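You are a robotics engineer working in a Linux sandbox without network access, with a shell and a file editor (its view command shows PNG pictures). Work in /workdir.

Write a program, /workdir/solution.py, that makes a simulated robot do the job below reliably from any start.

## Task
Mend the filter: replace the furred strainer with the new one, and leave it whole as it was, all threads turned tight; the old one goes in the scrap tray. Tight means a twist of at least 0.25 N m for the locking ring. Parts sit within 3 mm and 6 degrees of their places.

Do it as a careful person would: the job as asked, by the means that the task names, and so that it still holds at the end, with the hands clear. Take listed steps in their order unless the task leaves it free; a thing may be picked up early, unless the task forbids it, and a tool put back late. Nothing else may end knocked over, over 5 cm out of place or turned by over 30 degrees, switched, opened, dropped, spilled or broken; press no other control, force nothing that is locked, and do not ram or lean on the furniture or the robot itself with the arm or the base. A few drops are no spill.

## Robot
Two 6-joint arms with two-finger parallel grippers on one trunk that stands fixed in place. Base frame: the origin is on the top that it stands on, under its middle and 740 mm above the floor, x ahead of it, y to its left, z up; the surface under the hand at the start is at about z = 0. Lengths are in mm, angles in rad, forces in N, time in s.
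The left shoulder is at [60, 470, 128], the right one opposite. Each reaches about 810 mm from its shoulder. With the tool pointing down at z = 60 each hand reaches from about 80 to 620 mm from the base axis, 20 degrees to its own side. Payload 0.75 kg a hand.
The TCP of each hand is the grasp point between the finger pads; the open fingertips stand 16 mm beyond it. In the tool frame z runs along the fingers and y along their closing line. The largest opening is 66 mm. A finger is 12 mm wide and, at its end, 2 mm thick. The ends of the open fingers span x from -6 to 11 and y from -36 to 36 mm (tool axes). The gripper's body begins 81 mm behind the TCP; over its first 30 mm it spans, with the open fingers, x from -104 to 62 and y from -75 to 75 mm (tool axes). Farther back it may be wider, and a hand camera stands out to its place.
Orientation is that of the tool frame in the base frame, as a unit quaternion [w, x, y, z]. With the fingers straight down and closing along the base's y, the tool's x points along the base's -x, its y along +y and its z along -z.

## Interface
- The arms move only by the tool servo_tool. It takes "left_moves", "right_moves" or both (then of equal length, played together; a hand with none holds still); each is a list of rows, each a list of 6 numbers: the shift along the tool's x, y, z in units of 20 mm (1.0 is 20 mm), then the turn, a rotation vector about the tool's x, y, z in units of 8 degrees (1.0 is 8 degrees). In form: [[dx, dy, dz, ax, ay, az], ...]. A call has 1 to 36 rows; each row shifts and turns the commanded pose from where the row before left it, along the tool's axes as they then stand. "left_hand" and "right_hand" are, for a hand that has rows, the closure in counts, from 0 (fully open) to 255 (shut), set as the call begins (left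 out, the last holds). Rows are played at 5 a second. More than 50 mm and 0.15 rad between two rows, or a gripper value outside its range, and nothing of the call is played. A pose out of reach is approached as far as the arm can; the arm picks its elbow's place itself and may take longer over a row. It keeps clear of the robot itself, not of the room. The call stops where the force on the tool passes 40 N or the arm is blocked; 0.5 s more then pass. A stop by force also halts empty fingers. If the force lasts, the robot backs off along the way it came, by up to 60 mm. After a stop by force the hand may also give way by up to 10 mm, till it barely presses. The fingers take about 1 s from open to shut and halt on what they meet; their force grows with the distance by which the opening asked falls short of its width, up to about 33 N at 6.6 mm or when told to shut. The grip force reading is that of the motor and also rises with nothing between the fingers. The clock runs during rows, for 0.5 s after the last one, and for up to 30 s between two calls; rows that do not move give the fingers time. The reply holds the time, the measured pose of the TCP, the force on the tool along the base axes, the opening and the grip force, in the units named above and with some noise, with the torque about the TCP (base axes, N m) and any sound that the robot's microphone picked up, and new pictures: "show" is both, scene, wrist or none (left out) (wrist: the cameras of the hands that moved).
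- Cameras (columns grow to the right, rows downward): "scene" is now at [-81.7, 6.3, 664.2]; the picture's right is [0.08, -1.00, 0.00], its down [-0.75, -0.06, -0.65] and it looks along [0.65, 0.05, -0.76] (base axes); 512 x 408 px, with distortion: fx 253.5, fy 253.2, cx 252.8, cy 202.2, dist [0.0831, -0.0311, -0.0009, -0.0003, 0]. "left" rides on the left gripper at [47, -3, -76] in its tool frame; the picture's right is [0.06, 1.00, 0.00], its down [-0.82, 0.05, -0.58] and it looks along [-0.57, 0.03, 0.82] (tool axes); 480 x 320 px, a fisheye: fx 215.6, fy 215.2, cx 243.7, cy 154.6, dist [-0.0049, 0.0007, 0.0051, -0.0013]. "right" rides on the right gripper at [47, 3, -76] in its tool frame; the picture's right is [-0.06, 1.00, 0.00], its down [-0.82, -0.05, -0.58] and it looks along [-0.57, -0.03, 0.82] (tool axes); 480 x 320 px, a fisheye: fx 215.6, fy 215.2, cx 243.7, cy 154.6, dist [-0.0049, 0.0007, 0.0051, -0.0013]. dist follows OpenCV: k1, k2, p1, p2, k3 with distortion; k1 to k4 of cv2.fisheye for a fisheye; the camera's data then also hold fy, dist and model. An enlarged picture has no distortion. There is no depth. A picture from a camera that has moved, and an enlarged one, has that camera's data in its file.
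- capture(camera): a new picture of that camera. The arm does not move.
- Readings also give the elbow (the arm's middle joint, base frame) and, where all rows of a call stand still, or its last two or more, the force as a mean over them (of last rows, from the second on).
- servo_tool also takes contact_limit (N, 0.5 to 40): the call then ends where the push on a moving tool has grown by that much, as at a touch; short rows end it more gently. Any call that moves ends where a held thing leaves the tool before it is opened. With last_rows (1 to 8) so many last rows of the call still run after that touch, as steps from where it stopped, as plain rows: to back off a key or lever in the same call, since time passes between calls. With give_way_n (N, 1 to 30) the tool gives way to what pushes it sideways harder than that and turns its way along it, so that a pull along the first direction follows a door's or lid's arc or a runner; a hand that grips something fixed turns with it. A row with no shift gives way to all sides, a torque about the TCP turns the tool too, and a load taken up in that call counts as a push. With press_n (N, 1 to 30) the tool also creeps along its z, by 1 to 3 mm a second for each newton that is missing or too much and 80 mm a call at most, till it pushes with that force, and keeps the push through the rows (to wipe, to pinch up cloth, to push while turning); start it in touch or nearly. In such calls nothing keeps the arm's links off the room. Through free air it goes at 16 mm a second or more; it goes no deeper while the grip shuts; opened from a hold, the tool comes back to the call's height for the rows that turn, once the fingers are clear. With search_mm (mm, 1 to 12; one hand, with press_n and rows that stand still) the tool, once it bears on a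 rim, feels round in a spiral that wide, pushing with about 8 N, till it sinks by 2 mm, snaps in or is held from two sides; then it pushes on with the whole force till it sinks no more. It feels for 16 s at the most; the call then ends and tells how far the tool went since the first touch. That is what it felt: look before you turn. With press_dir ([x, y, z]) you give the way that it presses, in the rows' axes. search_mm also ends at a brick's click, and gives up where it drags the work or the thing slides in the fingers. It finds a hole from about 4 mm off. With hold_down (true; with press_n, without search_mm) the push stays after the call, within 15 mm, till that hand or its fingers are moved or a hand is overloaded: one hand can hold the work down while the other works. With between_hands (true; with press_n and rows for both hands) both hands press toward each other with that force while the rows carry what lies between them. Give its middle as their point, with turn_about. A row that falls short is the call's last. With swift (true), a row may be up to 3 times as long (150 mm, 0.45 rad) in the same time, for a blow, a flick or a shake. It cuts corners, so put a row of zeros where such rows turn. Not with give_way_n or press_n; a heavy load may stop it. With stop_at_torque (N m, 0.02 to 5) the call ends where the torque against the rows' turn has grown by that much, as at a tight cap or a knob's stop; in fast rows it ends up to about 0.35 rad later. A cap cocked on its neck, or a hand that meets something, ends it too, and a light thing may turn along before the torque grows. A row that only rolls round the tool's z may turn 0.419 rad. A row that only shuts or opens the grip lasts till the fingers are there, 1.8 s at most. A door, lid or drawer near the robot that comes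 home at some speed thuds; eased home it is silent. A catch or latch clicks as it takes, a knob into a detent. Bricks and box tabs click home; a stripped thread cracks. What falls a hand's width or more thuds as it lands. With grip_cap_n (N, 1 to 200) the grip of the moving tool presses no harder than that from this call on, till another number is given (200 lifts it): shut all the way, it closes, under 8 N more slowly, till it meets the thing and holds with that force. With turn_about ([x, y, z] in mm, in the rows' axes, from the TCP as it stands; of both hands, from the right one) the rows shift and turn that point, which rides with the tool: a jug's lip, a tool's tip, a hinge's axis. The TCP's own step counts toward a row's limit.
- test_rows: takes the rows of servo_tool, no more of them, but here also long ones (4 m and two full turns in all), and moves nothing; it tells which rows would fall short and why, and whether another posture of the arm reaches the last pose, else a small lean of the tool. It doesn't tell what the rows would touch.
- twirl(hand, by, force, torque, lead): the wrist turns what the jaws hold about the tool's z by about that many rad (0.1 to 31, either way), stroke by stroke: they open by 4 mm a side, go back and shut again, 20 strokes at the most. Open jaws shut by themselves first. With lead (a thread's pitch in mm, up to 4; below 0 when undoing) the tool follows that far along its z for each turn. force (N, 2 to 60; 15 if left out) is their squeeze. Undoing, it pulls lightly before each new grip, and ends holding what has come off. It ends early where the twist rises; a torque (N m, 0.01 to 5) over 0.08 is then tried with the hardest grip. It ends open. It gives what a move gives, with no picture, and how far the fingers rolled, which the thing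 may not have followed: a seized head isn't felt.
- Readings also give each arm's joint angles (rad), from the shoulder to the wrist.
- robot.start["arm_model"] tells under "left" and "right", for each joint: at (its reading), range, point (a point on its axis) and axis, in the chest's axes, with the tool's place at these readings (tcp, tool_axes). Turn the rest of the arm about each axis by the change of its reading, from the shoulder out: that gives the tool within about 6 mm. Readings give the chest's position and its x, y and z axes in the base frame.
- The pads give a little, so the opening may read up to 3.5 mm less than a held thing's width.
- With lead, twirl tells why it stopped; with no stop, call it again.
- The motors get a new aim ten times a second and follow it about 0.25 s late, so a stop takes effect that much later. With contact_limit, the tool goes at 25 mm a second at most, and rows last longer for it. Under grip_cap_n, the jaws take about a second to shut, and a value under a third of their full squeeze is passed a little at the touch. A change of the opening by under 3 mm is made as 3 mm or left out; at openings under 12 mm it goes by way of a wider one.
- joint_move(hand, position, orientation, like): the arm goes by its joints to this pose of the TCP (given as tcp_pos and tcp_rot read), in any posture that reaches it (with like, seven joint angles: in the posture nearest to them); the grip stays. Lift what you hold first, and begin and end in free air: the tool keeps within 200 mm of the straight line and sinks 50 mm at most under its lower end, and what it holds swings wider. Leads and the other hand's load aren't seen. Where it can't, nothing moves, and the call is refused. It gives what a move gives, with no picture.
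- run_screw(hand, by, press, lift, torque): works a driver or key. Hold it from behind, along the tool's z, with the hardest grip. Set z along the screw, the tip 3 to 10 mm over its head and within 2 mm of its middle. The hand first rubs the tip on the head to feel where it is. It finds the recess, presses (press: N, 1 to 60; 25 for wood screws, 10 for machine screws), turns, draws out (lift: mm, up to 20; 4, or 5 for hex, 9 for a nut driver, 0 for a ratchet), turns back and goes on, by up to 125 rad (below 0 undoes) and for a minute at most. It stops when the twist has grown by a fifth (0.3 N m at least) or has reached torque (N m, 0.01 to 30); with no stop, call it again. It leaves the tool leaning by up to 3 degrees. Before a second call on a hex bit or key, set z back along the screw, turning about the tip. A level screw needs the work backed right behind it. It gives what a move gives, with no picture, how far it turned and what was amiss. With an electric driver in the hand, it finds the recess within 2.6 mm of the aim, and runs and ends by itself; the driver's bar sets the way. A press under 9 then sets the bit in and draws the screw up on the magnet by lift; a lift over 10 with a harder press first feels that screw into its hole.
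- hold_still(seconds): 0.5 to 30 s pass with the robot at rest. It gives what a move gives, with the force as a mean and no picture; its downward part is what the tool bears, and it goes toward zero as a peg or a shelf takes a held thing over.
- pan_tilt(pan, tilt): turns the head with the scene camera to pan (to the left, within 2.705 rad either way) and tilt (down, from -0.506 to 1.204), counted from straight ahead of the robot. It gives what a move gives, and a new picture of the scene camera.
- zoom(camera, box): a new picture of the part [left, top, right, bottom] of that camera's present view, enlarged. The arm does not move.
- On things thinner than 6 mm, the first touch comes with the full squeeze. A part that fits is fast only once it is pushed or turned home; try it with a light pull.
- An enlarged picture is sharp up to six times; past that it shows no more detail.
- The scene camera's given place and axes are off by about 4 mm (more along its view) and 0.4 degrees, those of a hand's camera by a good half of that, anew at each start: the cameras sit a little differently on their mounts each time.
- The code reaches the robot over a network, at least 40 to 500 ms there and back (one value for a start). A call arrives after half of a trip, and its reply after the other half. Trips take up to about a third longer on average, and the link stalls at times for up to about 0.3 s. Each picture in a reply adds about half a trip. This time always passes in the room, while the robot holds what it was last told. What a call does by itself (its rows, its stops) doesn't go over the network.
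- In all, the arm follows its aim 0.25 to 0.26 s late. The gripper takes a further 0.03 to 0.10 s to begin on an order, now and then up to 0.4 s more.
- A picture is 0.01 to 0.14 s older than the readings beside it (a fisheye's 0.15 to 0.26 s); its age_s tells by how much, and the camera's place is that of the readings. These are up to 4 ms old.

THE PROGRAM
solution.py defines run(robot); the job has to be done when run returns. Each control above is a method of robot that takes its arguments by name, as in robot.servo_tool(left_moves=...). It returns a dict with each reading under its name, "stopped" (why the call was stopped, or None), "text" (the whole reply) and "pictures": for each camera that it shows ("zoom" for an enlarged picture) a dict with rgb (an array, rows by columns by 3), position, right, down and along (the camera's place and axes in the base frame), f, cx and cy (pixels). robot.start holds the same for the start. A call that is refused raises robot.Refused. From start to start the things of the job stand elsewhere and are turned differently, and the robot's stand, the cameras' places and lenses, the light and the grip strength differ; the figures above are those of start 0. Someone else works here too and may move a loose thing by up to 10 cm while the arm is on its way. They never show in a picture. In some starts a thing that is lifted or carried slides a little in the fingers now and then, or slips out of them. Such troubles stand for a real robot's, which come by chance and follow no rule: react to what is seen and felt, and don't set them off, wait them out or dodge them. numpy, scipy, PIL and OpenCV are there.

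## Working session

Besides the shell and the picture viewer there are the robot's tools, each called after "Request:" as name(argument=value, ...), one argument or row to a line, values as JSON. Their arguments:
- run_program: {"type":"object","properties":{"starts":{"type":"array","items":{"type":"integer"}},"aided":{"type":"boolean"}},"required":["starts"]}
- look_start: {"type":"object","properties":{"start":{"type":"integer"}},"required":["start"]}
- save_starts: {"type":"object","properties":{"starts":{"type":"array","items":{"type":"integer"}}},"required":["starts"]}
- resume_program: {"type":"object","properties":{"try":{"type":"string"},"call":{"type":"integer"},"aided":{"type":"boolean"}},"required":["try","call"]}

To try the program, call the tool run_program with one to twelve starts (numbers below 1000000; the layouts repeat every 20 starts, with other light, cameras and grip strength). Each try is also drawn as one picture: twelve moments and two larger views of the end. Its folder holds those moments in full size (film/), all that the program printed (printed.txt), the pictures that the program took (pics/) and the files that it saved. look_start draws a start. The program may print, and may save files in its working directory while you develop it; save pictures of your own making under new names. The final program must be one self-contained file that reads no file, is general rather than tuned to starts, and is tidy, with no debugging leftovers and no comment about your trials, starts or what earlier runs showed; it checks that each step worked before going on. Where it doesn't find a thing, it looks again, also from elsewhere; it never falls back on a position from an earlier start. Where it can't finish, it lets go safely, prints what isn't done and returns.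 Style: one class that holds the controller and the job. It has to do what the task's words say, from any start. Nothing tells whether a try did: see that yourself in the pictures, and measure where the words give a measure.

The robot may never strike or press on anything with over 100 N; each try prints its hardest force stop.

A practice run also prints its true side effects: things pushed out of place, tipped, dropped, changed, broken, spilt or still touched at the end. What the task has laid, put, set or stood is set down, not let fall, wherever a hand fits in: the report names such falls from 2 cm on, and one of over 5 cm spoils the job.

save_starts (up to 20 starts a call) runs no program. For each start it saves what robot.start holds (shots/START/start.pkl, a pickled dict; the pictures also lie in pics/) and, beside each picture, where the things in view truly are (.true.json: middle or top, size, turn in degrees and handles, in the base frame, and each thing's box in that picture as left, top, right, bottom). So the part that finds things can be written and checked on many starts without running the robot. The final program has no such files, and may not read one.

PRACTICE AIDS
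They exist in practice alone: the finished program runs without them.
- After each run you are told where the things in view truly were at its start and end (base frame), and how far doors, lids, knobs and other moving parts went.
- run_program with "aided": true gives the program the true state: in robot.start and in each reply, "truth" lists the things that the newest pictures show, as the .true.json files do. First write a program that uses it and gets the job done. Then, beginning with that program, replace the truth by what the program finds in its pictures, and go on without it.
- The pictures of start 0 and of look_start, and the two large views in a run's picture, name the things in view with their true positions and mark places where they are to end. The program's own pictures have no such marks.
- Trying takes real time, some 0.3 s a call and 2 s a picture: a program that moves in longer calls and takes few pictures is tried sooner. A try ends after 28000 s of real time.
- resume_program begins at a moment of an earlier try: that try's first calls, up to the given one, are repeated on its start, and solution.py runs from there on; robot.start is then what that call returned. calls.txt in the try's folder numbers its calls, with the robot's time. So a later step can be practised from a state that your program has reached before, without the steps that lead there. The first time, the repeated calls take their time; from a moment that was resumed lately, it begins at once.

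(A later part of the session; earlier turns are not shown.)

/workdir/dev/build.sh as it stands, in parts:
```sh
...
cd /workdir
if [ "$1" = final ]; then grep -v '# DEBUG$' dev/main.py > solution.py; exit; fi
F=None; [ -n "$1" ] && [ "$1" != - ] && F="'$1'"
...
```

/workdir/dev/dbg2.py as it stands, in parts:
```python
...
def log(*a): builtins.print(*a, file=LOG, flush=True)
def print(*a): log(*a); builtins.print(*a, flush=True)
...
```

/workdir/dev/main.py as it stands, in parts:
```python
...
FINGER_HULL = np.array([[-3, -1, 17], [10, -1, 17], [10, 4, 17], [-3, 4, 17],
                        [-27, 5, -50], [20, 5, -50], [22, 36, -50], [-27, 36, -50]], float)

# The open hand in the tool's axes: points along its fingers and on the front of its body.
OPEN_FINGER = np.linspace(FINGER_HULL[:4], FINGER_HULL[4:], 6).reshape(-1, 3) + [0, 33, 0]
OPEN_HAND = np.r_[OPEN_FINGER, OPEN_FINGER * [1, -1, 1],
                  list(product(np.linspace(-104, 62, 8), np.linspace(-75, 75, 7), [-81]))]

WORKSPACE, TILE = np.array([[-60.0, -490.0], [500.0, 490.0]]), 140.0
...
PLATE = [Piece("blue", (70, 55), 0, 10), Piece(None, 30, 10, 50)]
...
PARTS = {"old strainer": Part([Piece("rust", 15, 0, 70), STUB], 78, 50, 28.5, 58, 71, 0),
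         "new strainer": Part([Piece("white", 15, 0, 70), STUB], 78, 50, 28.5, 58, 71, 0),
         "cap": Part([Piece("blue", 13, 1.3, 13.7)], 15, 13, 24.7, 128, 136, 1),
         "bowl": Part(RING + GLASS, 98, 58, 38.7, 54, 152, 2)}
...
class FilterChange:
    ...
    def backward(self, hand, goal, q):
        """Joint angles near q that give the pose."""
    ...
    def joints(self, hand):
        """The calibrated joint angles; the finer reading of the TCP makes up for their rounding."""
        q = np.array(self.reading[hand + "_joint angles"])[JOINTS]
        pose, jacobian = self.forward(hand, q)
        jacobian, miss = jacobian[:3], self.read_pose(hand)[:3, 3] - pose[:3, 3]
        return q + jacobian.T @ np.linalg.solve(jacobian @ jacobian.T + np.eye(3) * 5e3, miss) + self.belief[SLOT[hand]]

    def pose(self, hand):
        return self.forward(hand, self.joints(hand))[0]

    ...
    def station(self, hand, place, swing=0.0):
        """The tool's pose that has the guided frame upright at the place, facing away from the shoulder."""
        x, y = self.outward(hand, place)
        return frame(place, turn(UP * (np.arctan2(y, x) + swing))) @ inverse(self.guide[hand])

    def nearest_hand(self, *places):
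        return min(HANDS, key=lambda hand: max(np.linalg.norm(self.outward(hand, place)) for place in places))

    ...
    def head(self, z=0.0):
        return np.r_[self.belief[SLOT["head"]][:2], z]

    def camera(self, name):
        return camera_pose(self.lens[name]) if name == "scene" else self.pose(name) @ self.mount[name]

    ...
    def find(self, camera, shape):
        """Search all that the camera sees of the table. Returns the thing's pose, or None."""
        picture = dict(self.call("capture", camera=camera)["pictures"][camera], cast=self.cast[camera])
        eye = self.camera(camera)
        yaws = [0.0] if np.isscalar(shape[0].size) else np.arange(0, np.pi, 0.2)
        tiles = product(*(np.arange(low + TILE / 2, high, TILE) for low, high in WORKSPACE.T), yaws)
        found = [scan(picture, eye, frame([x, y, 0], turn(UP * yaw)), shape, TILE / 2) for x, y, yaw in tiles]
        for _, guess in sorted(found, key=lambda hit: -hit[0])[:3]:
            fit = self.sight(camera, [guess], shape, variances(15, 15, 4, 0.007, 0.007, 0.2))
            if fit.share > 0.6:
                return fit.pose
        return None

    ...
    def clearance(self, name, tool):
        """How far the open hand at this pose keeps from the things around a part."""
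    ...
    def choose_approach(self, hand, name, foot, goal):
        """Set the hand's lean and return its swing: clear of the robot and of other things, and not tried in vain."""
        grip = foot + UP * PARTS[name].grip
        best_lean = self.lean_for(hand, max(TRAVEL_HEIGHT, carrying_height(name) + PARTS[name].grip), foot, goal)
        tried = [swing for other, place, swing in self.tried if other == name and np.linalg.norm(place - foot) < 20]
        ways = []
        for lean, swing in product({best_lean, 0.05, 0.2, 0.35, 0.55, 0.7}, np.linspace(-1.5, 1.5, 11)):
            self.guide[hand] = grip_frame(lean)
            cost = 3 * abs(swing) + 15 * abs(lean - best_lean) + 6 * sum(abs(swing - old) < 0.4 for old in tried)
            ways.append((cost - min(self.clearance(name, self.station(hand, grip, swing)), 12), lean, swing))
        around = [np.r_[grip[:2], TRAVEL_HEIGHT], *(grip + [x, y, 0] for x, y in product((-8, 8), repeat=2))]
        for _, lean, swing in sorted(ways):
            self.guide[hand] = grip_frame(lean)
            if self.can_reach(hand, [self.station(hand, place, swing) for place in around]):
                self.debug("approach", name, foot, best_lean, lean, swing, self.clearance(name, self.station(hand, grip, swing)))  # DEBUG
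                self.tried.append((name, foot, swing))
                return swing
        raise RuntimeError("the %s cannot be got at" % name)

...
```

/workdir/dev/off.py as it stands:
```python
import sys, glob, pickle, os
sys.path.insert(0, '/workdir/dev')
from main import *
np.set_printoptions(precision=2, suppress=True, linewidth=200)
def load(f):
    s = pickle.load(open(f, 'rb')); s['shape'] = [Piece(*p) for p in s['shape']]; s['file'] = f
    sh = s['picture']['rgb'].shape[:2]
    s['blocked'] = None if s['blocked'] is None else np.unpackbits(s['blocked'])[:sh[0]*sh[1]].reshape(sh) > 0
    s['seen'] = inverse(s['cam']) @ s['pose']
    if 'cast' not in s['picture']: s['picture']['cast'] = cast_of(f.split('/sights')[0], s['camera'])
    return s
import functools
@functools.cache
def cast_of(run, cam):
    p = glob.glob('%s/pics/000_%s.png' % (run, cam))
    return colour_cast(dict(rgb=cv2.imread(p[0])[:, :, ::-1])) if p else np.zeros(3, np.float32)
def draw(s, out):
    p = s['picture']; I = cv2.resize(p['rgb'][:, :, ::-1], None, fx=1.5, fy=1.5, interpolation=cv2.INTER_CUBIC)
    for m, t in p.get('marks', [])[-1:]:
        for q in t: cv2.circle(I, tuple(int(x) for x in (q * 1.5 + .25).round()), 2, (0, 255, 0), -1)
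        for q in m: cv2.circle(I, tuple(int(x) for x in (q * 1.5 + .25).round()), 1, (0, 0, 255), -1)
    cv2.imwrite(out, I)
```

```bash
cd /workdir; python3 - <<'E'
s=open('dev/main.py').read()
def rep(a,b):
    global s
    assert s.count(a)==1,a
    s=s.replace(a,b)
rep('''# The open hand in the tool's axes: points along its fingers and on the front of its body.
OPEN_FINGER = np.linspace(FINGER_HULL[:4], FINGER_HULL[4:], 6).reshape(-1, 3) + [0, 33, 0]
OPEN_HAND = np.r_[OPEN_FINGER, OPEN_FINGER * [1, -1, 1],
                  list(product(np.linspace(-104, 62, 8), np.linspace(-75, 75, 7), [-81]))]
''','''# The open hand in the tool's axes: points on the backs of its fingers and across its body and camera.
OPEN_FINGER = np.linspace(np.linspace([-3, 37, 17], [10, 37, 17], 6), np.linspace([-27, 69, -50], [22, 69, -50], 6), 9)
OPEN_HAND = np.r_[np.r_[OPEN_FINGER, OPEN_FINGER * [1, -1, 1]].reshape(-1, 3),
                  list(product(np.linspace(-104, 62, 18), np.linspace(-75, 75, 16), [-72]))]
''')
rep('''            cost = 3 * abs(swing) + 15 * abs(lean - best_lean) + 6 * sum(abs(swing - old) < 0.4 for old in tried)
            ways.append((cost - min(self.clearance(name, self.station(hand, grip, swing)), 12), lean, swing))
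''','''            room = self.clearance(name, self.station(hand, grip, swing))
            cost = 3 * abs(swing) + 15 * abs(lean - best_lean) + 6 * sum(abs(swing - old) < 0.4 for old in tried)
            if room > -3:
                ways.append((cost - min(room, 12), lean, swing))
''')
rep('''            if fit.share > 0.6:
                return fit.pose
''','''            if fit.share > 0.6 and (shape is PLATE or np.linalg.norm(fit.pose[:3, 3] - self.head()) > 60):
                return fit.pose
''')
rep('''        """Search all that the camera sees of the table. Returns the thing's pose, or None."""''','''        """Search what the camera sees of the table, around the filter. Returns the thing's pose, or None."""''')
open('dev/main.py','w').write(s)
E
grep -v '# DEBUG$' dev/main.py | awk 'length>120'
cat > dev/t_appr.py <<'E'
import sys; sys.path.insert(0,'/workdir/dev')
from off import *
import time, re
class A(FilterChange):
    def __init__(s): pass
    def can_reach(s,hand,goals):
        try: [s.backward(hand,g,s.joints(hand)) for g in goals]; return True
        except RuntimeError: return False
    def debug(s,*a): s.out=a
for run in sorted(glob.glob('runs/04[12]_start*')):
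    line=[]
    for l in open(run+'/log.txt'):
        if l.startswith('CHECKPOINT') and ('remove' in l or 'install' in l):
            label=l.split('=====')[1].strip(); name=label.split(' ',1)[1]
            d=A(); d.__dict__.update(pickle.load(open(run+'/'+l.split()[1]+'.pkl','rb'))); d.tried=[]; d.__dict__.pop('debug',None)
            if name in d.stack: foot=d.head(PARTS[name].seat)
            elif name in d.places: foot=d.places[name]
            else: continue
            goal=d.places['scrap tray'] if name=='old strainer' else d.head(); hand=d.nearest_hand(foot,goal)
            t=time.time()
            try: d.choose_approach(hand,name,foot,goal); _,_,_,b,lean,sw,c=d.out; line.append('%s %.0f%s'%(label[0]+name[0],c,'' if lean==b and abs(sw)<.01 else ' (%.2f>%.2f,%.1f)'%(b,lean,sw)))
            except RuntimeError as e: line.append(label+' NONE')
    print(run[5:],' | '.join(line[:7]))
print(time.time()-t)
E
python3 dev/t_appr.py
```

```text
041_start62 rb 105 | rc 64 | ro 54 | in 70 | in 15 | in 15 | in 14
041_start63 rb 127 | rc 73 | ro 45 | in 85 | ic 82 | ib 37
041_start64 rb 123 | rc 65 | ro 52 | in 85 | ic 81 | ib 37
041_start65 rb 79 | rc 81 | ro 68 | in 105 | ic 19 (0.35>0.35,0.9) | ib 41
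041_start66 rb 87 | rc 90 | ro 69 | in 140 | ic 11 (0.35>0.35,0.3) | ib 51
041_start67 rb 110 | rc 66 | ro 55 | in 69 | ic 18 | ib 37
041_start68 rb 108 | rc 96 | ro 90 | in 143 | ic 45 | ib 46
041_start69 rb 115 | rc 86 | ro 84 | in 70 | ic 34 | ib 41
041_start70 rb 79 | rc 83 | ro 69 | in 153 | ic 13 | ib 41
041_start71 rb 112 | rc 66 | ro 47 | in 74 | ic 93 | ib 41
041_start72 rb 116 | rc 70 | ro 57 | in 123 | ic 35 | ib 35
041_start73 rb 92 | rc 63 | ro 42 | in 61 | ic 50 | ib 39
042_start74 rb 79 | rc 64 | ro 51 | in 79 | ic 40 | ib 40
042_start75 rb 92 | rc 83 | ro 86 | in 76 | ic 39 | ib 44
042_start76 rb 92 | rc 86 | ro 78 | in 54 | ic 261 | ib 44
042_start77 rb 109 | rc 88 | ro 100 | in 87 | ic 36 | ib 40
042_start78 rb 92 | rc 64 | ro 52 | in 73 | ic 83 | ib 42
042_start79 rb 83 | rc 70 | ro 45 | in 87 | ic 79 | ib 38
042_start80 rb 79 | rc 67 | ro 55 | in 123 | ic 22 (0.35>0.35,-0.9) | ib 40
042_start81 rb 107 | rb 105 | rc 77 | ro 62 | in 72 | ic 12 (0.35>0.35,-0.9) | ib 39
042_start82 rb 103 | rc 66 | ro 55 | in 77 | ic 84 | ib 39
042_start83 rb 128 | rc 68 | ro 45 | in 76 | ic 83 | ib 40
042_start84 rb 130 | rc 64 | ro 50 | in 84 | ic 84 | ib 39
042_start85 rb 79 | rc 81 | ro 65 | in 108 | ic 21 (0.35>0.35,0.9) | ib 40
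0.01756906509399414
```

```bash
cd /workdir && cat dev/build.sh && wc -l dev/main.py && ls runs | tail -20 && cat dev/x47.py
```

```text
#!/bin/bash
# build.sh [RUN/cN|-] ["label of the checkpoint to stop at"]   dev build ;  build.sh final
cd /workdir
if [ "$1" = final ]; then grep -v '# DEBUG$' dev/main.py > solution.py; exit; fi
F=None; [ -n "$1" ] && [ "$1" != - ] && F="'$1'"
{ cat dev/main.py; echo "FROM = $F; LAST = '$2'"; cat dev/dbg2.py; } > solution.py
1200 dev/main.py
042_start82
042_start83
042_start84
042_start85
043_start86
043_start87
043_start88
043_start89
043_start90
043_start91
043_start92
043_start93
043_start94
043_start95
043_start96
043_start97
044_start92
045_start92
046_start92
047_start92

TARGETS = [(-20, -79), (70, -45), (60, -310), (353, -78), (366, -165), (279, -178), (128, -112), (276, 22), (212, -250), (-55, -65)]
def stand(d, target):
    hand = 'right'; target = np.r_[target, 0.]
    d.use(hand); keep = list(d.stack); d.stack = ['new strainer']
    swing = d.choose_approach(hand, 'cap', target, d.head()); guide = d.guide[hand]; d.stack = keep
    def forced(*a): d.guide[hand] = guide; return 0.0
    d.choose_approach = forced
    try: d.take(hand, 'cap', d.head())
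    finally: del d.choose_approach
    d.travel(hand, target + UP * 156, 156, swing); d.go(hand, d.station(hand, target + UP * 18, swing), step=12)
    d.lower(hand, target, swing); foot = d.point(hand); d.release(hand); d.go(hand, d.station(hand, foot + UP * 170, swing), step=12)
    d.tried = []
def run(robot):
    d = D.restore(robot, FROM); d.skip_stock = False; d.tried = []
    for target in TARGETS:
        print('--- target', target, 'call', d.ncall)
        try: stand(d, target)
        except d.troubles as t: print('placing:', t)
        for i in range(4):
            try:
                d.take_stock()
                if 'cap' in d.stack: break
                print('cap', d.places.get('cap'), 'bowl', d.places.get('bowl'), 'head', d.head())
                if d.held['right']: d.put_away('right')
                d.install('cap'); print('installed, swing', d.tried[-1][2]); break
            except d.troubles as t: print('Trouble:', t)
```

```bash
cd /workdir && sed -n 1,620p dev/main.py
```

```text
"""Replaces the strainer of a water filter.

The filter is taken apart from the top (ring, bowl, cap, strainer) and built up again in reverse.
Things are found by fitting their outlines to pictures; the same fits keep the arms calibrated
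against the filter's head. Lengths are in mm, angles in rad, forces in N, twists in N m.
"""
from collections import namedtuple
from functools import partial
from itertools import product

import cv2
import numpy as np
from scipy.ndimage import gaussian_filter1d
from scipy.spatial.transform import Rotation

HANDS = ("left", "right")
UP = np.array([0.0, 0.0, 1.0])
POINTING_DOWN = np.diag([-1.0, 1.0, -1.0])

# The joints that move, and how far friction typically keeps each behind its aim.
JOINTS = [0, 1, 3, 4, 5, 6]
FRICTION_LAG = np.array([5.0, 12.0, 9.0, 2.0, 2.0, 2.0]) * 1e-3

# What is estimated along the way: each arm's joint offsets, and x, y and yaw of the filter's head.
SLOT = {"left": slice(0, 6), "right": slice(6, 12), "head": slice(12, 15)}

# A shut finger in the tool's axes: where it grips, its edges (from, to, outward) and its hull.
GRIP_POINT = np.array([3.0, 0.0, 11.0])
FINGER_EDGES = (((7.0, -0.16, 16.05), (-0.5, -0.22, 15.96), (0, -1, 0)),
                ((-3.0, 0.16, 12.3), (-18.6, 4.53, -30.0), (0, -1, 0)),
                ((12.3, 11.02, -5.0), (8.6, 2.64, 14.0), (1, 0, 0)))
FINGER_HULL = np.array([[-3, -1, 17], [10, -1, 17], [10, 4, 17], [-3, 4, 17],
                        [-27, 5, -50], [20, 5, -50], [22, 36, -50], [-27, 36, -50]], float)

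# The open hand in the tool's axes: points on the backs of its fingers and across its body and camera.
OPEN_FINGER = np.linspace(np.linspace([-3, 37, 17], [10, 37, 17], 6), np.linspace([-27, 69, -50], [22, 69, -50], 6), 9)
OPEN_HAND = np.r_[np.r_[OPEN_FINGER, OPEN_FINGER * [1, -1, 1]].reshape(-1, 3),
                  list(product(np.linspace(-104, 62, 18), np.linspace(-75, 75, 16), [-72]))]

WORKSPACE, TILE = np.array([[-60.0, -490.0], [500.0, 490.0]]), 140.0
TRAVEL_HEIGHT, MAST_ROOM = 190.0, 150.0
ATTEMPTS = 10

# A shape is a list of upright pieces: cylinders (size is the radius) or boxes (half the sides).
# A piece without a tint only hides what lies behind it.
Piece = namedtuple("Piece", "tint size low high")
PLATE = [Piece("blue", (70, 55), 0, 10), Piece(None, 30, 10, 50)]
SCRAP_TRAY = [Piece("red", (80, 80), 0, 25)]
SEAT = [Piece("black", 16.8, 54.5, 57.5), Piece(None, 5.5, 58, 71)]
RING = [Piece("dark", 29.1, 0.5, 19)]
GLASS = [Piece("glass", 20, 10, 96.5)]
STUB = Piece(None, 8.5, 70, 78)
INSIDES = Piece(None, 21, 70, 152)
LEAST_LEVEL = {"rust": 0.3}

# grip: where it is held; width: the opening there; seat: its height on the head; entry: the
# height from which it is guided by what is under it; tier: how many parts go on before it.
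Part = namedtuple("Part", "shape top grip width seat entry tier")
PARTS = {"old strainer": Part([Piece("rust", 15, 0, 70), STUB], 78, 50, 28.5, 58, 71, 0),
         "new strainer": Part([Piece("white", 15, 0, 70), STUB], 78, 50, 28.5, 58, 71, 0),
         "cap": Part([Piece("blue", 13, 1.3, 13.7)], 15, 13, 24.7, 128, 136, 1),
         "bowl": Part(RING + GLASS, 98, 58, 38.7, 54, 152, 2)}
ORDER = ["new strainer", "cap", "bowl"]

# The bowl is in the way of a grip from above, so a leaning hand swings round the ring's axis.
RING_LEAN, RING_SWING, RING_GRIP, RING_WIDTH, RING_PULL = 0.61, 0.9, 12.5, 56.7, 12.0
# The ring's height when tight and when off its thread, and how far it hangs below a lifted bowl.
RING_TIGHT, RING_FREE, RING_HANG, PITCH = 45.0, 51.0, 9.0, 2.0
RUNNING_TWIST, TWIST_AIM, TWIST_ENOUGH = 0.1, 0.39, 0.3

Fit = namedtuple("Fit", "pose change covariance share")
inverse = np.linalg.inv


def turn(vector):
    return cv2.Rodrigues(np.asarray(vector, float))[0]


def unit(v):
    return v / (np.linalg.norm(v, axis=-1, keepdims=True) + 1e-12)


def frame(position=(0, 0, 0), axes=np.eye(3)):
    pose = np.eye(4)
    pose[:3, :3], pose[:3, 3] = axes, position
    return pose


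def moved(pose, points):
    return np.asarray(points, float) @ pose[:3, :3].T + pose[:3, 3]


def nudged(pose, change):
    """The pose shifted by change[:3] and turned by change[3:] in its own axes."""
    return pose @ frame(change[:3], turn(change[3:]))


def gap(a, b):
    """Shift and turn, in outer axes, that lead from pose a to pose b."""
    return np.r_[b[:3, 3] - a[:3, 3], Rotation.from_matrix(b[:3, :3] @ a[:3, :3].T).as_rotvec()]


def row_between(a, b):
    """The row for the servo that leads from pose a to pose b."""
    step = gap(np.eye(4), inverse(a) @ b)
    return np.r_[step[:3] / 20, step[3:] / np.radians(8)].tolist()


def off_mast(xy):
    """The nearest place over which a hand passes clear of the camera's mast."""
    return unit(xy) * max(np.linalg.norm(xy), MAST_ROOM)


def grip_frame(lean):
    """The upright frame between the fingertips of a leaning tool, in the tool's axes."""
    return frame(GRIP_POINT, (turn([0, -lean, 0]) @ POINTING_DOWN).T)


def variances(*deviations):
    return np.diag(np.square(deviations, dtype=float))


def camera_pose(picture):
    axes = np.array([picture["right"], picture["down"], picture["along"]], float).T
    return frame(picture["position"], Rotation.from_matrix(axes).as_matrix())


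def project(picture, points):
    """Pixels of points that are given in the camera's axes."""
    x, y, z = np.moveaxis(points, -1, 0)
    k = picture.get("dist")
    if picture.get("model") == "fisheye":
        r = np.hypot(x, y) + 1e-9
        t = np.minimum(np.arctan2(r, z), 1.5)
        g = t * np.polyval([k[3], k[2], k[1], k[0], 1], t * t) / r
        a, b = x * g, y * g
    else:
        a, b = x / np.maximum(z, 1.0), y / np.maximum(z, 1.0)
        if k is not None:
            g = np.polyval([k[4], k[1], k[0], 1], np.minimum(a * a + b * b, 2.5))
            a, b = a * g, b * g
    return np.stack([a * picture["f"] + picture["cx"], b * picture.get("fy", picture["f"]) + picture["cy"]], -1)


def in_view(picture, pixels, margin=0):
    return ((pixels >= margin) & (pixels <= np.array(picture["rgb"].shape[1::-1]) - 1 - margin)).all(-1)


def sample(image, pixels):
    return cv2.remap(image, pixels.astype(np.float32), None, cv2.INTER_LINEAR, borderMode=cv2.BORDER_REPLICATE)


def log_colours(picture):
    return np.log(cv2.GaussianBlur(picture["rgb"].astype(np.float32), (0, 0), 0.7) + 20)


def colour_cast(picture):
    """The camera's cast, from the darkest things in view: the robot's own grey parts."""
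    colours = log_colours(picture).reshape(-1, 3)
    colours = colours[colours.mean(1) > 3.5]
    light = colours.mean(1)
    return np.median((colours - light[:, None])[light <= np.quantile(light, 0.15)], axis=0)


def whiteness(colours, cast):
    """High where the picture is bright and as near to grey as its cast and its overexposure allow."""
    grey = np.minimum((colours - cast).max(2, keepdims=True) + cast, np.log(np.float32(275)))
    return 0.3 * colours.min(2) - np.minimum((grey - colours).max(2), 0.3)


def tinted(picture, tint):
    """An image of two layers: one in which things of that tint stand out, and the brightness."""
    if tint not in picture:
        colours = log_colours(picture)
        r, g, b = np.moveaxis(colours, 2, 0)
        light = (r + g + b) / 3
        layer = {"blue": lambda: np.maximum(b - (g + r) / 2, -0.1),
                 "glass": lambda: np.clip(b - r, -0.1, 0.3) - 0.3 * light,
                 "red": lambda: np.maximum(r - g, 0.2),
                 "rust": lambda: np.clip(r - g, -0.1, 0.35) + np.clip(g - b, 0.1, 0.35),
                 "white": lambda: whiteness(colours, picture["cast"]),
                 "dark": lambda: -0.4 * light - np.clip(2 * g - r - b, -0.05, 0.2) - 0.5 * np.clip(b - r - 0.1, 0, 0.4),
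                 "black": lambda: -0.5 * light}[tint]()
        picture[tint] = np.dstack([layer, picture["rgb"].mean(2, np.float32) + 20])
    return picture[tint]


def raised(shape, height):
    return [piece._replace(low=piece.low + height, high=piece.high + height) for piece in shape]


def hull_points(shape, margin=0.0):
    points = []
    for piece in shape:
        if np.isscalar(piece.size):
            angle = np.arange(12) * np.pi / 6
            rim = np.c_[np.cos(angle), np.sin(angle)] * (piece.size + margin)
        else:
            rim = np.array([[1, 1], [1, -1], [-1, -1], [-1, 1]]) * np.add(piece.size, margin)
        points += [np.c_[rim, np.full(len(rim), z)] for z in (piece.low, piece.high)]
    return np.concatenate(points)


def box_outline(piece, eye, n=20, rounding=2.0):
    """Rows of (point, tangent, outward normal) along the silhouette of a flat box."""
    sides = []
    for axis, sign in ((0, 1), (0, -1), (1, 1), (1, -1)):
        out, along = sign * np.eye(3)[axis], np.eye(3)[1 - axis]
        near = eye @ out > piece.size[axis]
        line = out * (piece.size[axis] - rounding) + UP * (piece.low + rounding if near else piece.high - rounding)
        line = line + np.linspace(-1, 1, n)[:, None] * along * (piece.size[1 - axis] - 8)
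        normal = unit(np.cross(along, line - eye))
        normal *= np.sign(normal @ (out - UP if near else out + UP))[:, None]
        sides.append(np.stack([line + rounding * normal, np.tile(along, (n, 1)), normal], 1))
    return np.concatenate(sides)


def cylinder_outline(piece, eye, n=14):
    """Rows of (point, tangent, outward normal) along the silhouette of a cylinder."""
    toward = np.arctan2(eye[1], eye[0])
    half = np.arccos(min(1.0, piece.size / np.hypot(eye[0], eye[1])))
    spread = np.linspace(-0.93, 0.93, n)
    near, far = toward + half * spread, toward + np.pi + (np.pi - half) * spread
    heights = (piece.low + piece.high + spread * (piece.high - piece.low)) / 2
    strokes = [(near if eye[2] > piece.low else far, piece.low, True),
               (far if eye[2] > piece.high else near, piece.high, True),
               (np.full(n, toward - half), heights, False),
               (np.full(n, toward + half), heights, False)]
    rows = []
    for angle, z, is_rim in strokes:
        out = np.c_[np.cos(angle), np.sin(angle), np.zeros(n)]
        tangent = np.cross(UP, out) if is_rim else np.tile(UP, (n, 1))
        rows.append(np.stack([out * piece.size + np.outer(z, UP), tangent, out], 1))
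    return np.concatenate(rows)


def hidden(piece, eye, points):
    """Which points the cylinder hides from the eye."""
    ray = points - eye
    rise = np.where(np.abs(ray[:, 2]) < 1e-9, 1e-9, ray[:, 2])
    a, b = np.sort(np.clip([(piece.low + 0.1 - eye[2]) / rise, (piece.high - 0.1 - eye[2]) / rise], 0, 1), axis=0)
    t = np.clip(-(ray[:, :2] @ eye[:2]) / ((ray[:, :2] ** 2).sum(1) + 1e-9), a, b)
    return (b > a) & (np.linalg.norm(eye[:2] + t[:, None] * ray[:, :2], axis=1) < piece.size + 0.5)


def outline(shape, eye):
    """The visible silhouette of a shape, as a list of (tint, rows)."""
    solid = [piece for piece in shape if np.isscalar(piece.size) and piece.tint != "glass"]
    strokes = []
    for piece in shape:
        if piece.tint:
            rows = (cylinder_outline if np.isscalar(piece.size) else box_outline)(piece, eye)
            for other in solid:
                if other is not piece:
                    rows = rows[~hidden(other, eye, rows[:, 0])]
            strokes.append((piece.tint, rows))
    return strokes


def find_edges(image, pixels, normals, reach):
    """How far along its normal from each pixel the tint falls off, how steeply and from what level,
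    and whether the picture is washed out there.

    The image holds tint and brightness; weighting by the latter keeps an edge from drifting to its darker side.
    """
    steps = np.arange(-reach - 3, reach + 3.01, 0.5)
    line = pixels[:, None] + steps[:, None] * normals[:, None]
    across = (normals[:, ::-1] * [-1, 1])[:, None]
    profile = np.mean([sample(image, line + side * across) for side in (-2, -1, 0, 1, 2)], axis=0)
    fall = -2 * gaussian_filter1d(profile[..., 0], 2.0, axis=1, order=1)
    contrast = fall * profile[..., 1]
    each = np.arange(len(pixels))
    rough = 6 + (fall[:, 6:-6] / (1 + (steps[6:-6] / reach) ** 2)).argmax(1)
    best = rough - 3 + contrast[each[:, None], rough[:, None] + np.arange(-3, 4)].argmax(1)
    a, b, c = (contrast[each, best + i] for i in (-1, 0, 1))
    shift = steps[best] + 0.25 * np.clip((a - c) / np.minimum(a - 2 * b + c, -1e-6), -1, 1)
    return shift, fall[each, rough], profile[each, rough - 6, 0], profile[..., 1].min(1) > 268


def fit_outline(picture, pose, strokes_for, prior, reaches, blocked=None, change=np.zeros(6)):
    """Fit a thing's pose in the camera's axes, searching ever nearer to its outline.

    Returns the change of the pose, its covariance and the share of the outline that was found.
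    """
    information, share = inverse(prior), 0.0
    for reach in reaches:
        now = nudged(pose, change)
        found, wanted = [np.zeros((0, 8))], 0
        for tint, rows in strokes_for(inverse(now)[:3, 3]):
            at, ahead, out = (project(picture, moved(now, rows[:, 0] + 0.1 * d)) for d in (0, rows[:, 1], rows[:, 2]))
            normal = unit(ahead - at)[:, ::-1] * [-1, 1]
            normal *= np.sign(((out - at) * normal).sum(1))[:, None]
            keep = in_view(picture, at, 4)
            if blocked is not None:
                keep[keep] = ~blocked[at[keep, 1].astype(int), at[keep, 0].astype(int)]
            if not keep.any():
                continue
            grain = moved(now, rows[keep, 0])[:, 2] / picture["f"]
            span = max(4, round(reach / np.median(grain)))
            shift, fall, level, washed_out = find_edges(tinted(picture, tint), at[keep], normal[keep], span)
            edges = np.c_[rows[keep, 0], normal[keep], at[keep] + shift[:, None] * normal[keep], grain]
            clear = (fall > 0.008) & (level > LEAST_LEVEL.get(tint, -np.inf))
            found.append(edges[clear])
            wanted += np.where(washed_out & ~clear, 0.25, 1).sum()
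        found = np.concatenate(found)
        if len(found) < 10:
            return np.zeros(6), prior, 0.0

        def misses(y):
            offset = project(picture, moved(nudged(pose, y), found[:, :3])) - found[:, 5:7]
            return (offset * found[:, 3:5]).sum(1) * found[:, 7]

        tolerance = np.maximum(0.3, 0.6 * found[:, 7])
        for width in (1.0, 0.5, 0.25, 0.25, 0.25):
            miss = misses(change)
            slope = np.array([misses(change + 1e-4 * e) - miss for e in np.eye(6)]).T / 1e-4
            weight = 1 / (1 + (miss / np.maximum(tolerance, width * reach)) ** 2) ** 2 / (2 * tolerance) ** 2
            covariance = inverse(information + slope.T @ (slope * weight[:, None]))
            change = change - covariance @ (information @ change + slope.T @ (weight * miss))
        share = (np.abs(misses(change)) < 2.5 * tolerance).sum() / wanted
    picture.setdefault("marks", []).append((project(picture, moved(nudged(pose, change), found[:, :3])), found[:, 5:7], share))  # DEBUG
    return change, covariance, share
< truncated lines 323-326 >
...e over the table. Returns how well its outline stands out at best, and that pose."""
    step = 4.0 if np.isscalar(shape[0].size) else 10.0
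    line = np.arange(-span, span + 1, step)
    shifts, scores = np.stack(np.meshgrid(line, line, 0), -1).reshape(-1, 1, 3), []
    for tint, rows in outline(shape, moved(inverse(pose), camera[:3, 3])):
        if len(rows):
            sides = (moved(pose, rows[::2, 0] + side * rows[::2, 2]) + shifts for side in (-step, step))
            inner, outer = (project(picture, moved(inverse(camera), points)) for points in sides)
            contrast = (sample(tinted(picture, tint), inner) - sample(tinted(picture, tint), outer))[..., 0]
            scores.append(np.tanh(contrast / 0.15) * (in_view(picture, inner) & in_view(picture, outer)))
    score = np.concatenate(scores, 1).mean(1)
    return score.max(), frame(shifts[score.argmax(), 0]) @ pose


def carrying_height(name):
    return max(PARTS[name].entry + 20, 120)


def excess(twists):
    """The twists read so far, less that of the freely running ring, which includes the arm's friction."""
    twists = np.array([RUNNING_TWIST] * 5 + twists)
    return twists - np.median(twists)


def at_stop(twists):
    """Whether the ring has met its stop: the last twists are high, or have stayed raised for long."""
    last = excess(twists)
    return (last[-2:].min() > 0.25 and last[-2:].mean() > TWIST_AIM) or last[-5:].min() > 0.2


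class FilterChange:
    """The controller of both arms and the job. A step that goes wrong raises RuntimeError."""

    def __init__(self, robot):
        self.robot = robot
        self.troubles = (RuntimeError, ValueError, robot.Refused)
        self.reading = start = robot.start
        self.lens = dict(start["pictures"])
        self.cast = {camera: colour_cast(picture) for camera, picture in self.lens.items()}
        self.belief = np.zeros(15)
        self.spread = variances(*[0.03, 0.03, 0.03, 0.04, 0.04, 0.04] * 2, 0, 0, 0)
        self.arm, self.mount, self.guide, self.held, self.as_gripped = {}, {}, {}, {}, {}
        self.aim, self.way, self.lag, self.doubt = {}, {}, {}, {}
        chest = frame(start["chest position"], np.array(start["chest axes"]).T)
        for hand in HANDS:
            model = start["arm_model"][hand]
            axes = Rotation.from_matrix(np.array(model["tool_axes"]).T).as_matrix()
            self.arm[hand] = dict(at=np.array(model["at"])[JOINTS], range=np.array(model["range"])[JOINTS],
                                  point=moved(chest, np.array(model["point"])[JOINTS]),
                                  axis=unit(np.array(model["axis"])[JOINTS] @ chest[:3, :3].T),
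                                  tool=chest @ frame(model["tcp"], axes))
            self.mount[hand] = inverse(self.read_pose(hand)) @ camera_pose(self.lens[hand])
            self.guide[hand], self.held[hand] = grip_frame(0), None
            self.aim[hand], self.way[hand] = self.joints(hand), np.zeros(6)
            self.lag[hand] = np.c_[np.zeros(6), FRICTION_LAG]
            self.doubt[hand] = np.array([variances(5e-3, 0.3 * lag) for lag in FRICTION_LAG])
        self.stack = ["old strainer", "cap", "bowl"]
        self.ring_height, self.screwed, self.tight = RING_TIGHT, True, False
        self.places, self.table, self.tried = {}, None, []
        self.registered, self.active = set(), None

    # ---- kinematics ----

    def forward(self, hand, q):
        """The tool's pose at these joint angles, and its derivatives by them."""
        arm, pose, points, axes = self.arm[hand], np.eye(4), [], []
        for point, axis, angle in zip(arm["point"], arm["axis"], q - arm["at"]):
            points.append(moved(pose, point))
            axes.append(pose[:3, :3] @ axis)
            step = turn(axis * angle)
            pose = pose @ frame(point - step @ point, step)
        pose = pose @ arm["tool"]
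        return pose, np.r_[np.cross(axes, pose[:3, 3] - points).T, np.transpose(axes)]

    def backward(self, hand, goal, q):
        """Joint angles near q that give the pose."""
        weight = np.array([1, 1, 1, 200, 200, 200.0])
        for _ in range(60):
            pose, jacobian = self.forward(hand, q)
            miss, jacobian = gap(pose, goal) * weight, jacobian * weight[:, None]
            size = np.linalg.norm(miss)
            if size < 0.01:
                break
            step = np.linalg.solve(jacobian.T @ jacobian + np.eye(6) * (1 + size), jacobian.T @ miss)
            q = np.clip(q + step * min(1, 0.4 / np.abs(step).max()), *self.arm[hand]["range"].T)
        if size > 2:
            raise RuntimeError("the %s arm cannot reach %s" % (hand, goal[:3, 3].round()))
        return q

    def read_pose(self, hand):
        w, x, y, z = self.reading[hand + "_tcp_rot"]
        return frame(self.reading[hand + "_tcp_pos"], Rotation.from_quat([x, y, z, w]).as_matrix())

    def joints(self, hand):
        """The calibrated joint angles; the finer reading of the TCP makes up for their rounding."""
        q = np.array(self.reading[hand + "_joint angles"])[JOINTS]
        pose, jacobian = self.forward(hand, q)
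        jacobian, miss = jacobian[:3], self.read_pose(hand)[:3, 3] - pose[:3, 3]
        return q + jacobian.T @ np.linalg.solve(jacobian @ jacobian.T + np.eye(3) * 5e3, miss) + self.belief[SLOT[hand]]

    def pose(self, hand):
        return self.forward(hand, self.joints(hand))[0]

    def point(self, hand):
        """Where the guided point is: between the fingertips, or at the foot of the held part."""
        return (self.pose(hand) @ self.guide[hand])[:3, 3]

    def force(self, hand):
        return np.array(self.reading[hand + "_contact_force"])

    def outward(self, hand, place):
        return np.asarray(place)[..., :2] - self.arm[hand]["point"][0, :2]

    def station(self, hand, place, swing=0.0):
        """The tool's pose that has the guided frame upright at the place, facing away from the shoulder."""
        x, y = self.outward(hand, place)
        return frame(place, turn(UP * (np.arctan2(y, x) + swing))) @ inverse(self.guide[hand])

    def nearest_hand(self, *places):
        return min(HANDS, key=lambda hand: max(np.linalg.norm(self.outward(hand, place)) for place in places))

    def lean_for(self, hand, height, *places):
        """The least lean with which the arm reaches over the places without stretching."""
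        distance = max(np.linalg.norm(self.outward(hand, place)) for place in places)
        leans = np.arange(0.35, 0.9, 0.03)
        span = np.hypot(distance - 211 * np.sin(leans), height + 211 * np.cos(leans) - self.arm[hand]["point"][1, 2])
        return leans[np.maximum(span, 560).argmin()]

    # ---- motion ----

    def call(self, name, **arguments):
        reply = getattr(self.robot, name)(**arguments)
        if "left_tcp_pos" in reply:
            self.reading = reply
        return reply

    def rows_to(self, hand, aims):
        """The rows that lead the commanded pose through these joint angles."""
        rows, q = [], self.aim[hand]
        pose = self.forward(hand, q)[0]
        for aim in aims:
            span = gap(pose, self.forward(hand, aim)[0])
            shift, angle = np.linalg.norm(span[:3]), np.linalg.norm(span[3:])
            n = 1 + int(max(shift / 40, angle / 0.13, np.abs(aim - q).max() / 0.2))
            for i in range(1, n + 1):
                last, pose = pose, self.forward(hand, q + (aim - q) * i / n)[0]
                rows.append(row_between(last, pose))
            q = aim
        self.aim[hand] = q
        return rows

    def can_reach(self, hand, goals):
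        """Whether the arm gets to each of these poses without meeting the robot's own body."""
        try:
            aims = [self.backward(hand, goal, self.joints(hand)) - self.belief[SLOT[hand]] for goal in goals]
        except RuntimeError:
            return False
        poses = [self.forward(hand, q)[0] for q in (self.aim[hand], *(aims + self.lag[hand][:, 0]))]
        rows = [row_between(a, b) for a, b in zip(poses, poses[1:])]
        return "fall short" not in self.call("test_rows", **{hand + "_moves": rows})["text"]

    def send(self, hand, rows, **options):
        """Play the rows. Returns why they were stopped, if they were."""
        for i in range(0, len(rows), 36):
            reply = self.call("servo_tool", **{hand + "_moves": rows[i:i + 36]}, **options)
            stopped = reply["stopped"] or ("the %s arm fell short" % hand if "out of reach" in reply["text"] else None)
            if stopped:
                self.aim[hand] = self.joints(hand) - self.belief[SLOT[hand]]
                self.way[hand] = np.zeros(6)
                self.doubt[hand][:, 0, 0] += 1e-2 ** 2
                return stopped
        return None

    def follow(self, hand, path, free=True, **options):
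        """Lead the joints through the path, aiming ahead of each by what its friction holds back."""
        lag, offset, begin = self.lag[hand], self.belief[SLOT[hand]], self.joints(hand)
        q, aim, aims, driven = begin, self.aim[hand], [], np.zeros(6, bool)
        for goal in path:
            going = np.abs(goal - q) > 5e-4
            self.way[hand] = np.where(going, np.sign(goal - q), self.way[hand])
            q = np.where(going, goal, q)
            aim = np.where(going, q - offset + lag[:, 0] + self.way[hand] * lag[:, 1], aim)
            aims.append(aim)
            driven |= going
        stopped = self.send(hand, self.rows_to(hand, aims), **options)
        if stopped:
            raise RuntimeError(stopped)
        if free:
            self.learn_lag(hand, driven, np.abs(q - begin)[:5].max())

    def learn_lag(self, hand, driven, distance):
        """A Kalman step on each driven joint's sag and friction, from how far it trails its aim."""
        lag, trail = self.lag[hand], self.aim[hand] - self.joints(hand) + self.belief[SLOT[hand]]
        drift = 1e-3 + 0.02 * distance
        for j in np.flatnonzero(driven):
            doubt = self.doubt[hand][j] + variances(drift, 30 * drift * FRICTION_LAG[j])
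            h = np.array([1, self.way[hand][j]])
            gain = doubt @ h / (h @ doubt @ h + (1e-3 + 0.1 * FRICTION_LAG[j]) ** 2)
            lag[j] += gain * (trail[j] - h @ lag[j])
            lag[j, 1] = np.clip(lag[j, 1], 0.3 * FRICTION_LAG[j], 2.0 * FRICTION_LAG[j])
            self.doubt[hand][j] = doubt - np.outer(gain, h @ doubt)

    def go(self, hand, *goals, step=25.0, **options):
        """Move the tool along straight lines through the poses."""
        q, path = self.joints(hand), []
        pose = self.forward(hand, q)[0]
        for goal in goals:
            span = gap(pose, goal)
            n = 1 + int(max(np.linalg.norm(span[:3]) / step, np.linalg.norm(span[3:]) / 0.1))
            for t in np.arange(1, n + 1) / n:
                q = self.backward(hand, frame(pose[:3, 3] + t * span[:3], turn(t * span[3:]) @ pose[:3, :3]), q)
                path.append(q)
            pose = goal
        self.follow(hand, path, **options)

    def travel(self, hand, place, height=TRAVEL_HEIGHT, swing=0.0):
        """Go to the place from above, crossing the table no lower than the height."""
        here = self.point(hand)
        height = max(height, place[2])
        rise = [frame(UP * (height - here[2])) @ self.pose(hand)] if here[2] < height - 8 else []
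        line = np.linspace(np.r_[here[:2], max(height, here[2])], np.r_[place[:2], height],
                           2 + int(np.linalg.norm(place[:2] - here[:2]) / 74))
        across = [self.station(hand, np.r_[off_mast(p[:2]), p[2]]) for p in line[1:-1]]
        down = [self.station(hand, p, swing) for p in ([line[-1], place] if height > place[2] else [place])]
        self.go(hand, *rise, *across, *down)

    def settle(self, hand, place, within, swing=0.0):
        """Bring the guided point to rest at the place."""
        goal = self.station(hand, place, swing)
        for _ in range(8):
            q, miss = self.joints(hand), place - self.point(hand)
            pose, jacobian = self.forward(hand, q)
            lean = np.linalg.norm(gap(pose, goal)[3:])
            if np.linalg.norm(miss * [1, 1, 0.35]) < within and lean < 0.02:
                break
            if np.linalg.norm(self.force(hand)) > 22:
                raise RuntimeError("something is in the way of the %s hand" % hand)
            if lean < 0.015:
                lever = jacobian[:3, :3] + np.cross(jacobian[3:, :3].T, self.point(hand) - pose[:3, 3]).T
                q[:3] += lever.T @ np.linalg.solve(lever @ lever.T + np.eye(3) * 300, miss)
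                self.follow(hand, [q])
            else:
                self.go(hand, goal)
        self.debug("settle", _, place - self.point(hand))  # DEBUG

    def lower(self, hand, place, swing=0.0, step=2.5):
        """Go down, step by step, until something bears the hand. Returns how far above the place that is."""
        free_force = self.force(hand)[2]
        for z in np.arange(self.point(hand)[2] - step, place[2] - 25, -step):
            self.go(hand, self.station(hand, np.r_[place[:2], z], swing))
            force = self.force(hand)
            self.debug("lower", z, self.point(hand) - np.r_[place[:2], z], force)  # DEBUG
            if force[2] > max(free_force, 1.0) + 4.5 or np.linalg.norm(force) > 22:
                return self.point(hand)[2] - place[2]
            free_force += 0.3 * min(force[2] - free_force, 1.0)
        raise RuntimeError("the %s hand feels nothing under it" % hand)

    def relax(self, hand):
        """Aim where the joints are, so that the hand neither presses nor springs back."""
        self.way[hand] = np.zeros(6)
        self.send(hand, self.rows_to(hand, [self.joints(hand) - self.belief[SLOT[hand]] + self.lag[hand][:, 0]]))

    def jaws(self, hand, shut):
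        self.send(hand, [[0.0] * 6], **{hand + "_hand": 255 if shut else 0})
        return self.reading[hand + "_opening"]

    def release(self, hand):
        self.relax(hand)
        self.jaws(hand, False)
        self.held[hand] = None
        self.guide[hand] = frame(GRIP_POINT, self.guide[hand][:3, :3])

    def rest(self, hand):
        """Take the hand out of the way, to its own side."""
        x, y, _ = self.arm[hand]["point"][0]
        name = self.held[hand]
        if not name:
            self.guide[hand] = grip_frame(0.35)
        height = carrying_height(name) if name else TRAVEL_HEIGHT
        self.travel(hand, np.array([x + 256, y - 45 * np.sign(y), height if name else 240]), height)

    def withdraw(self, hand):
        """Leave off whatever the hand was doing; it keeps a part that it still holds."""
        name = self.held[hand]
        if name and abs(self.jaws(hand, True) - PARTS[name].width) < 4:
            self.inspect_load(hand)
        else:
            self.release(hand)
        self.rest(hand)

    def make_room(self, hand):
        if self.active not in (None, hand):
            self.rest(self.active)
        self.active = hand
```

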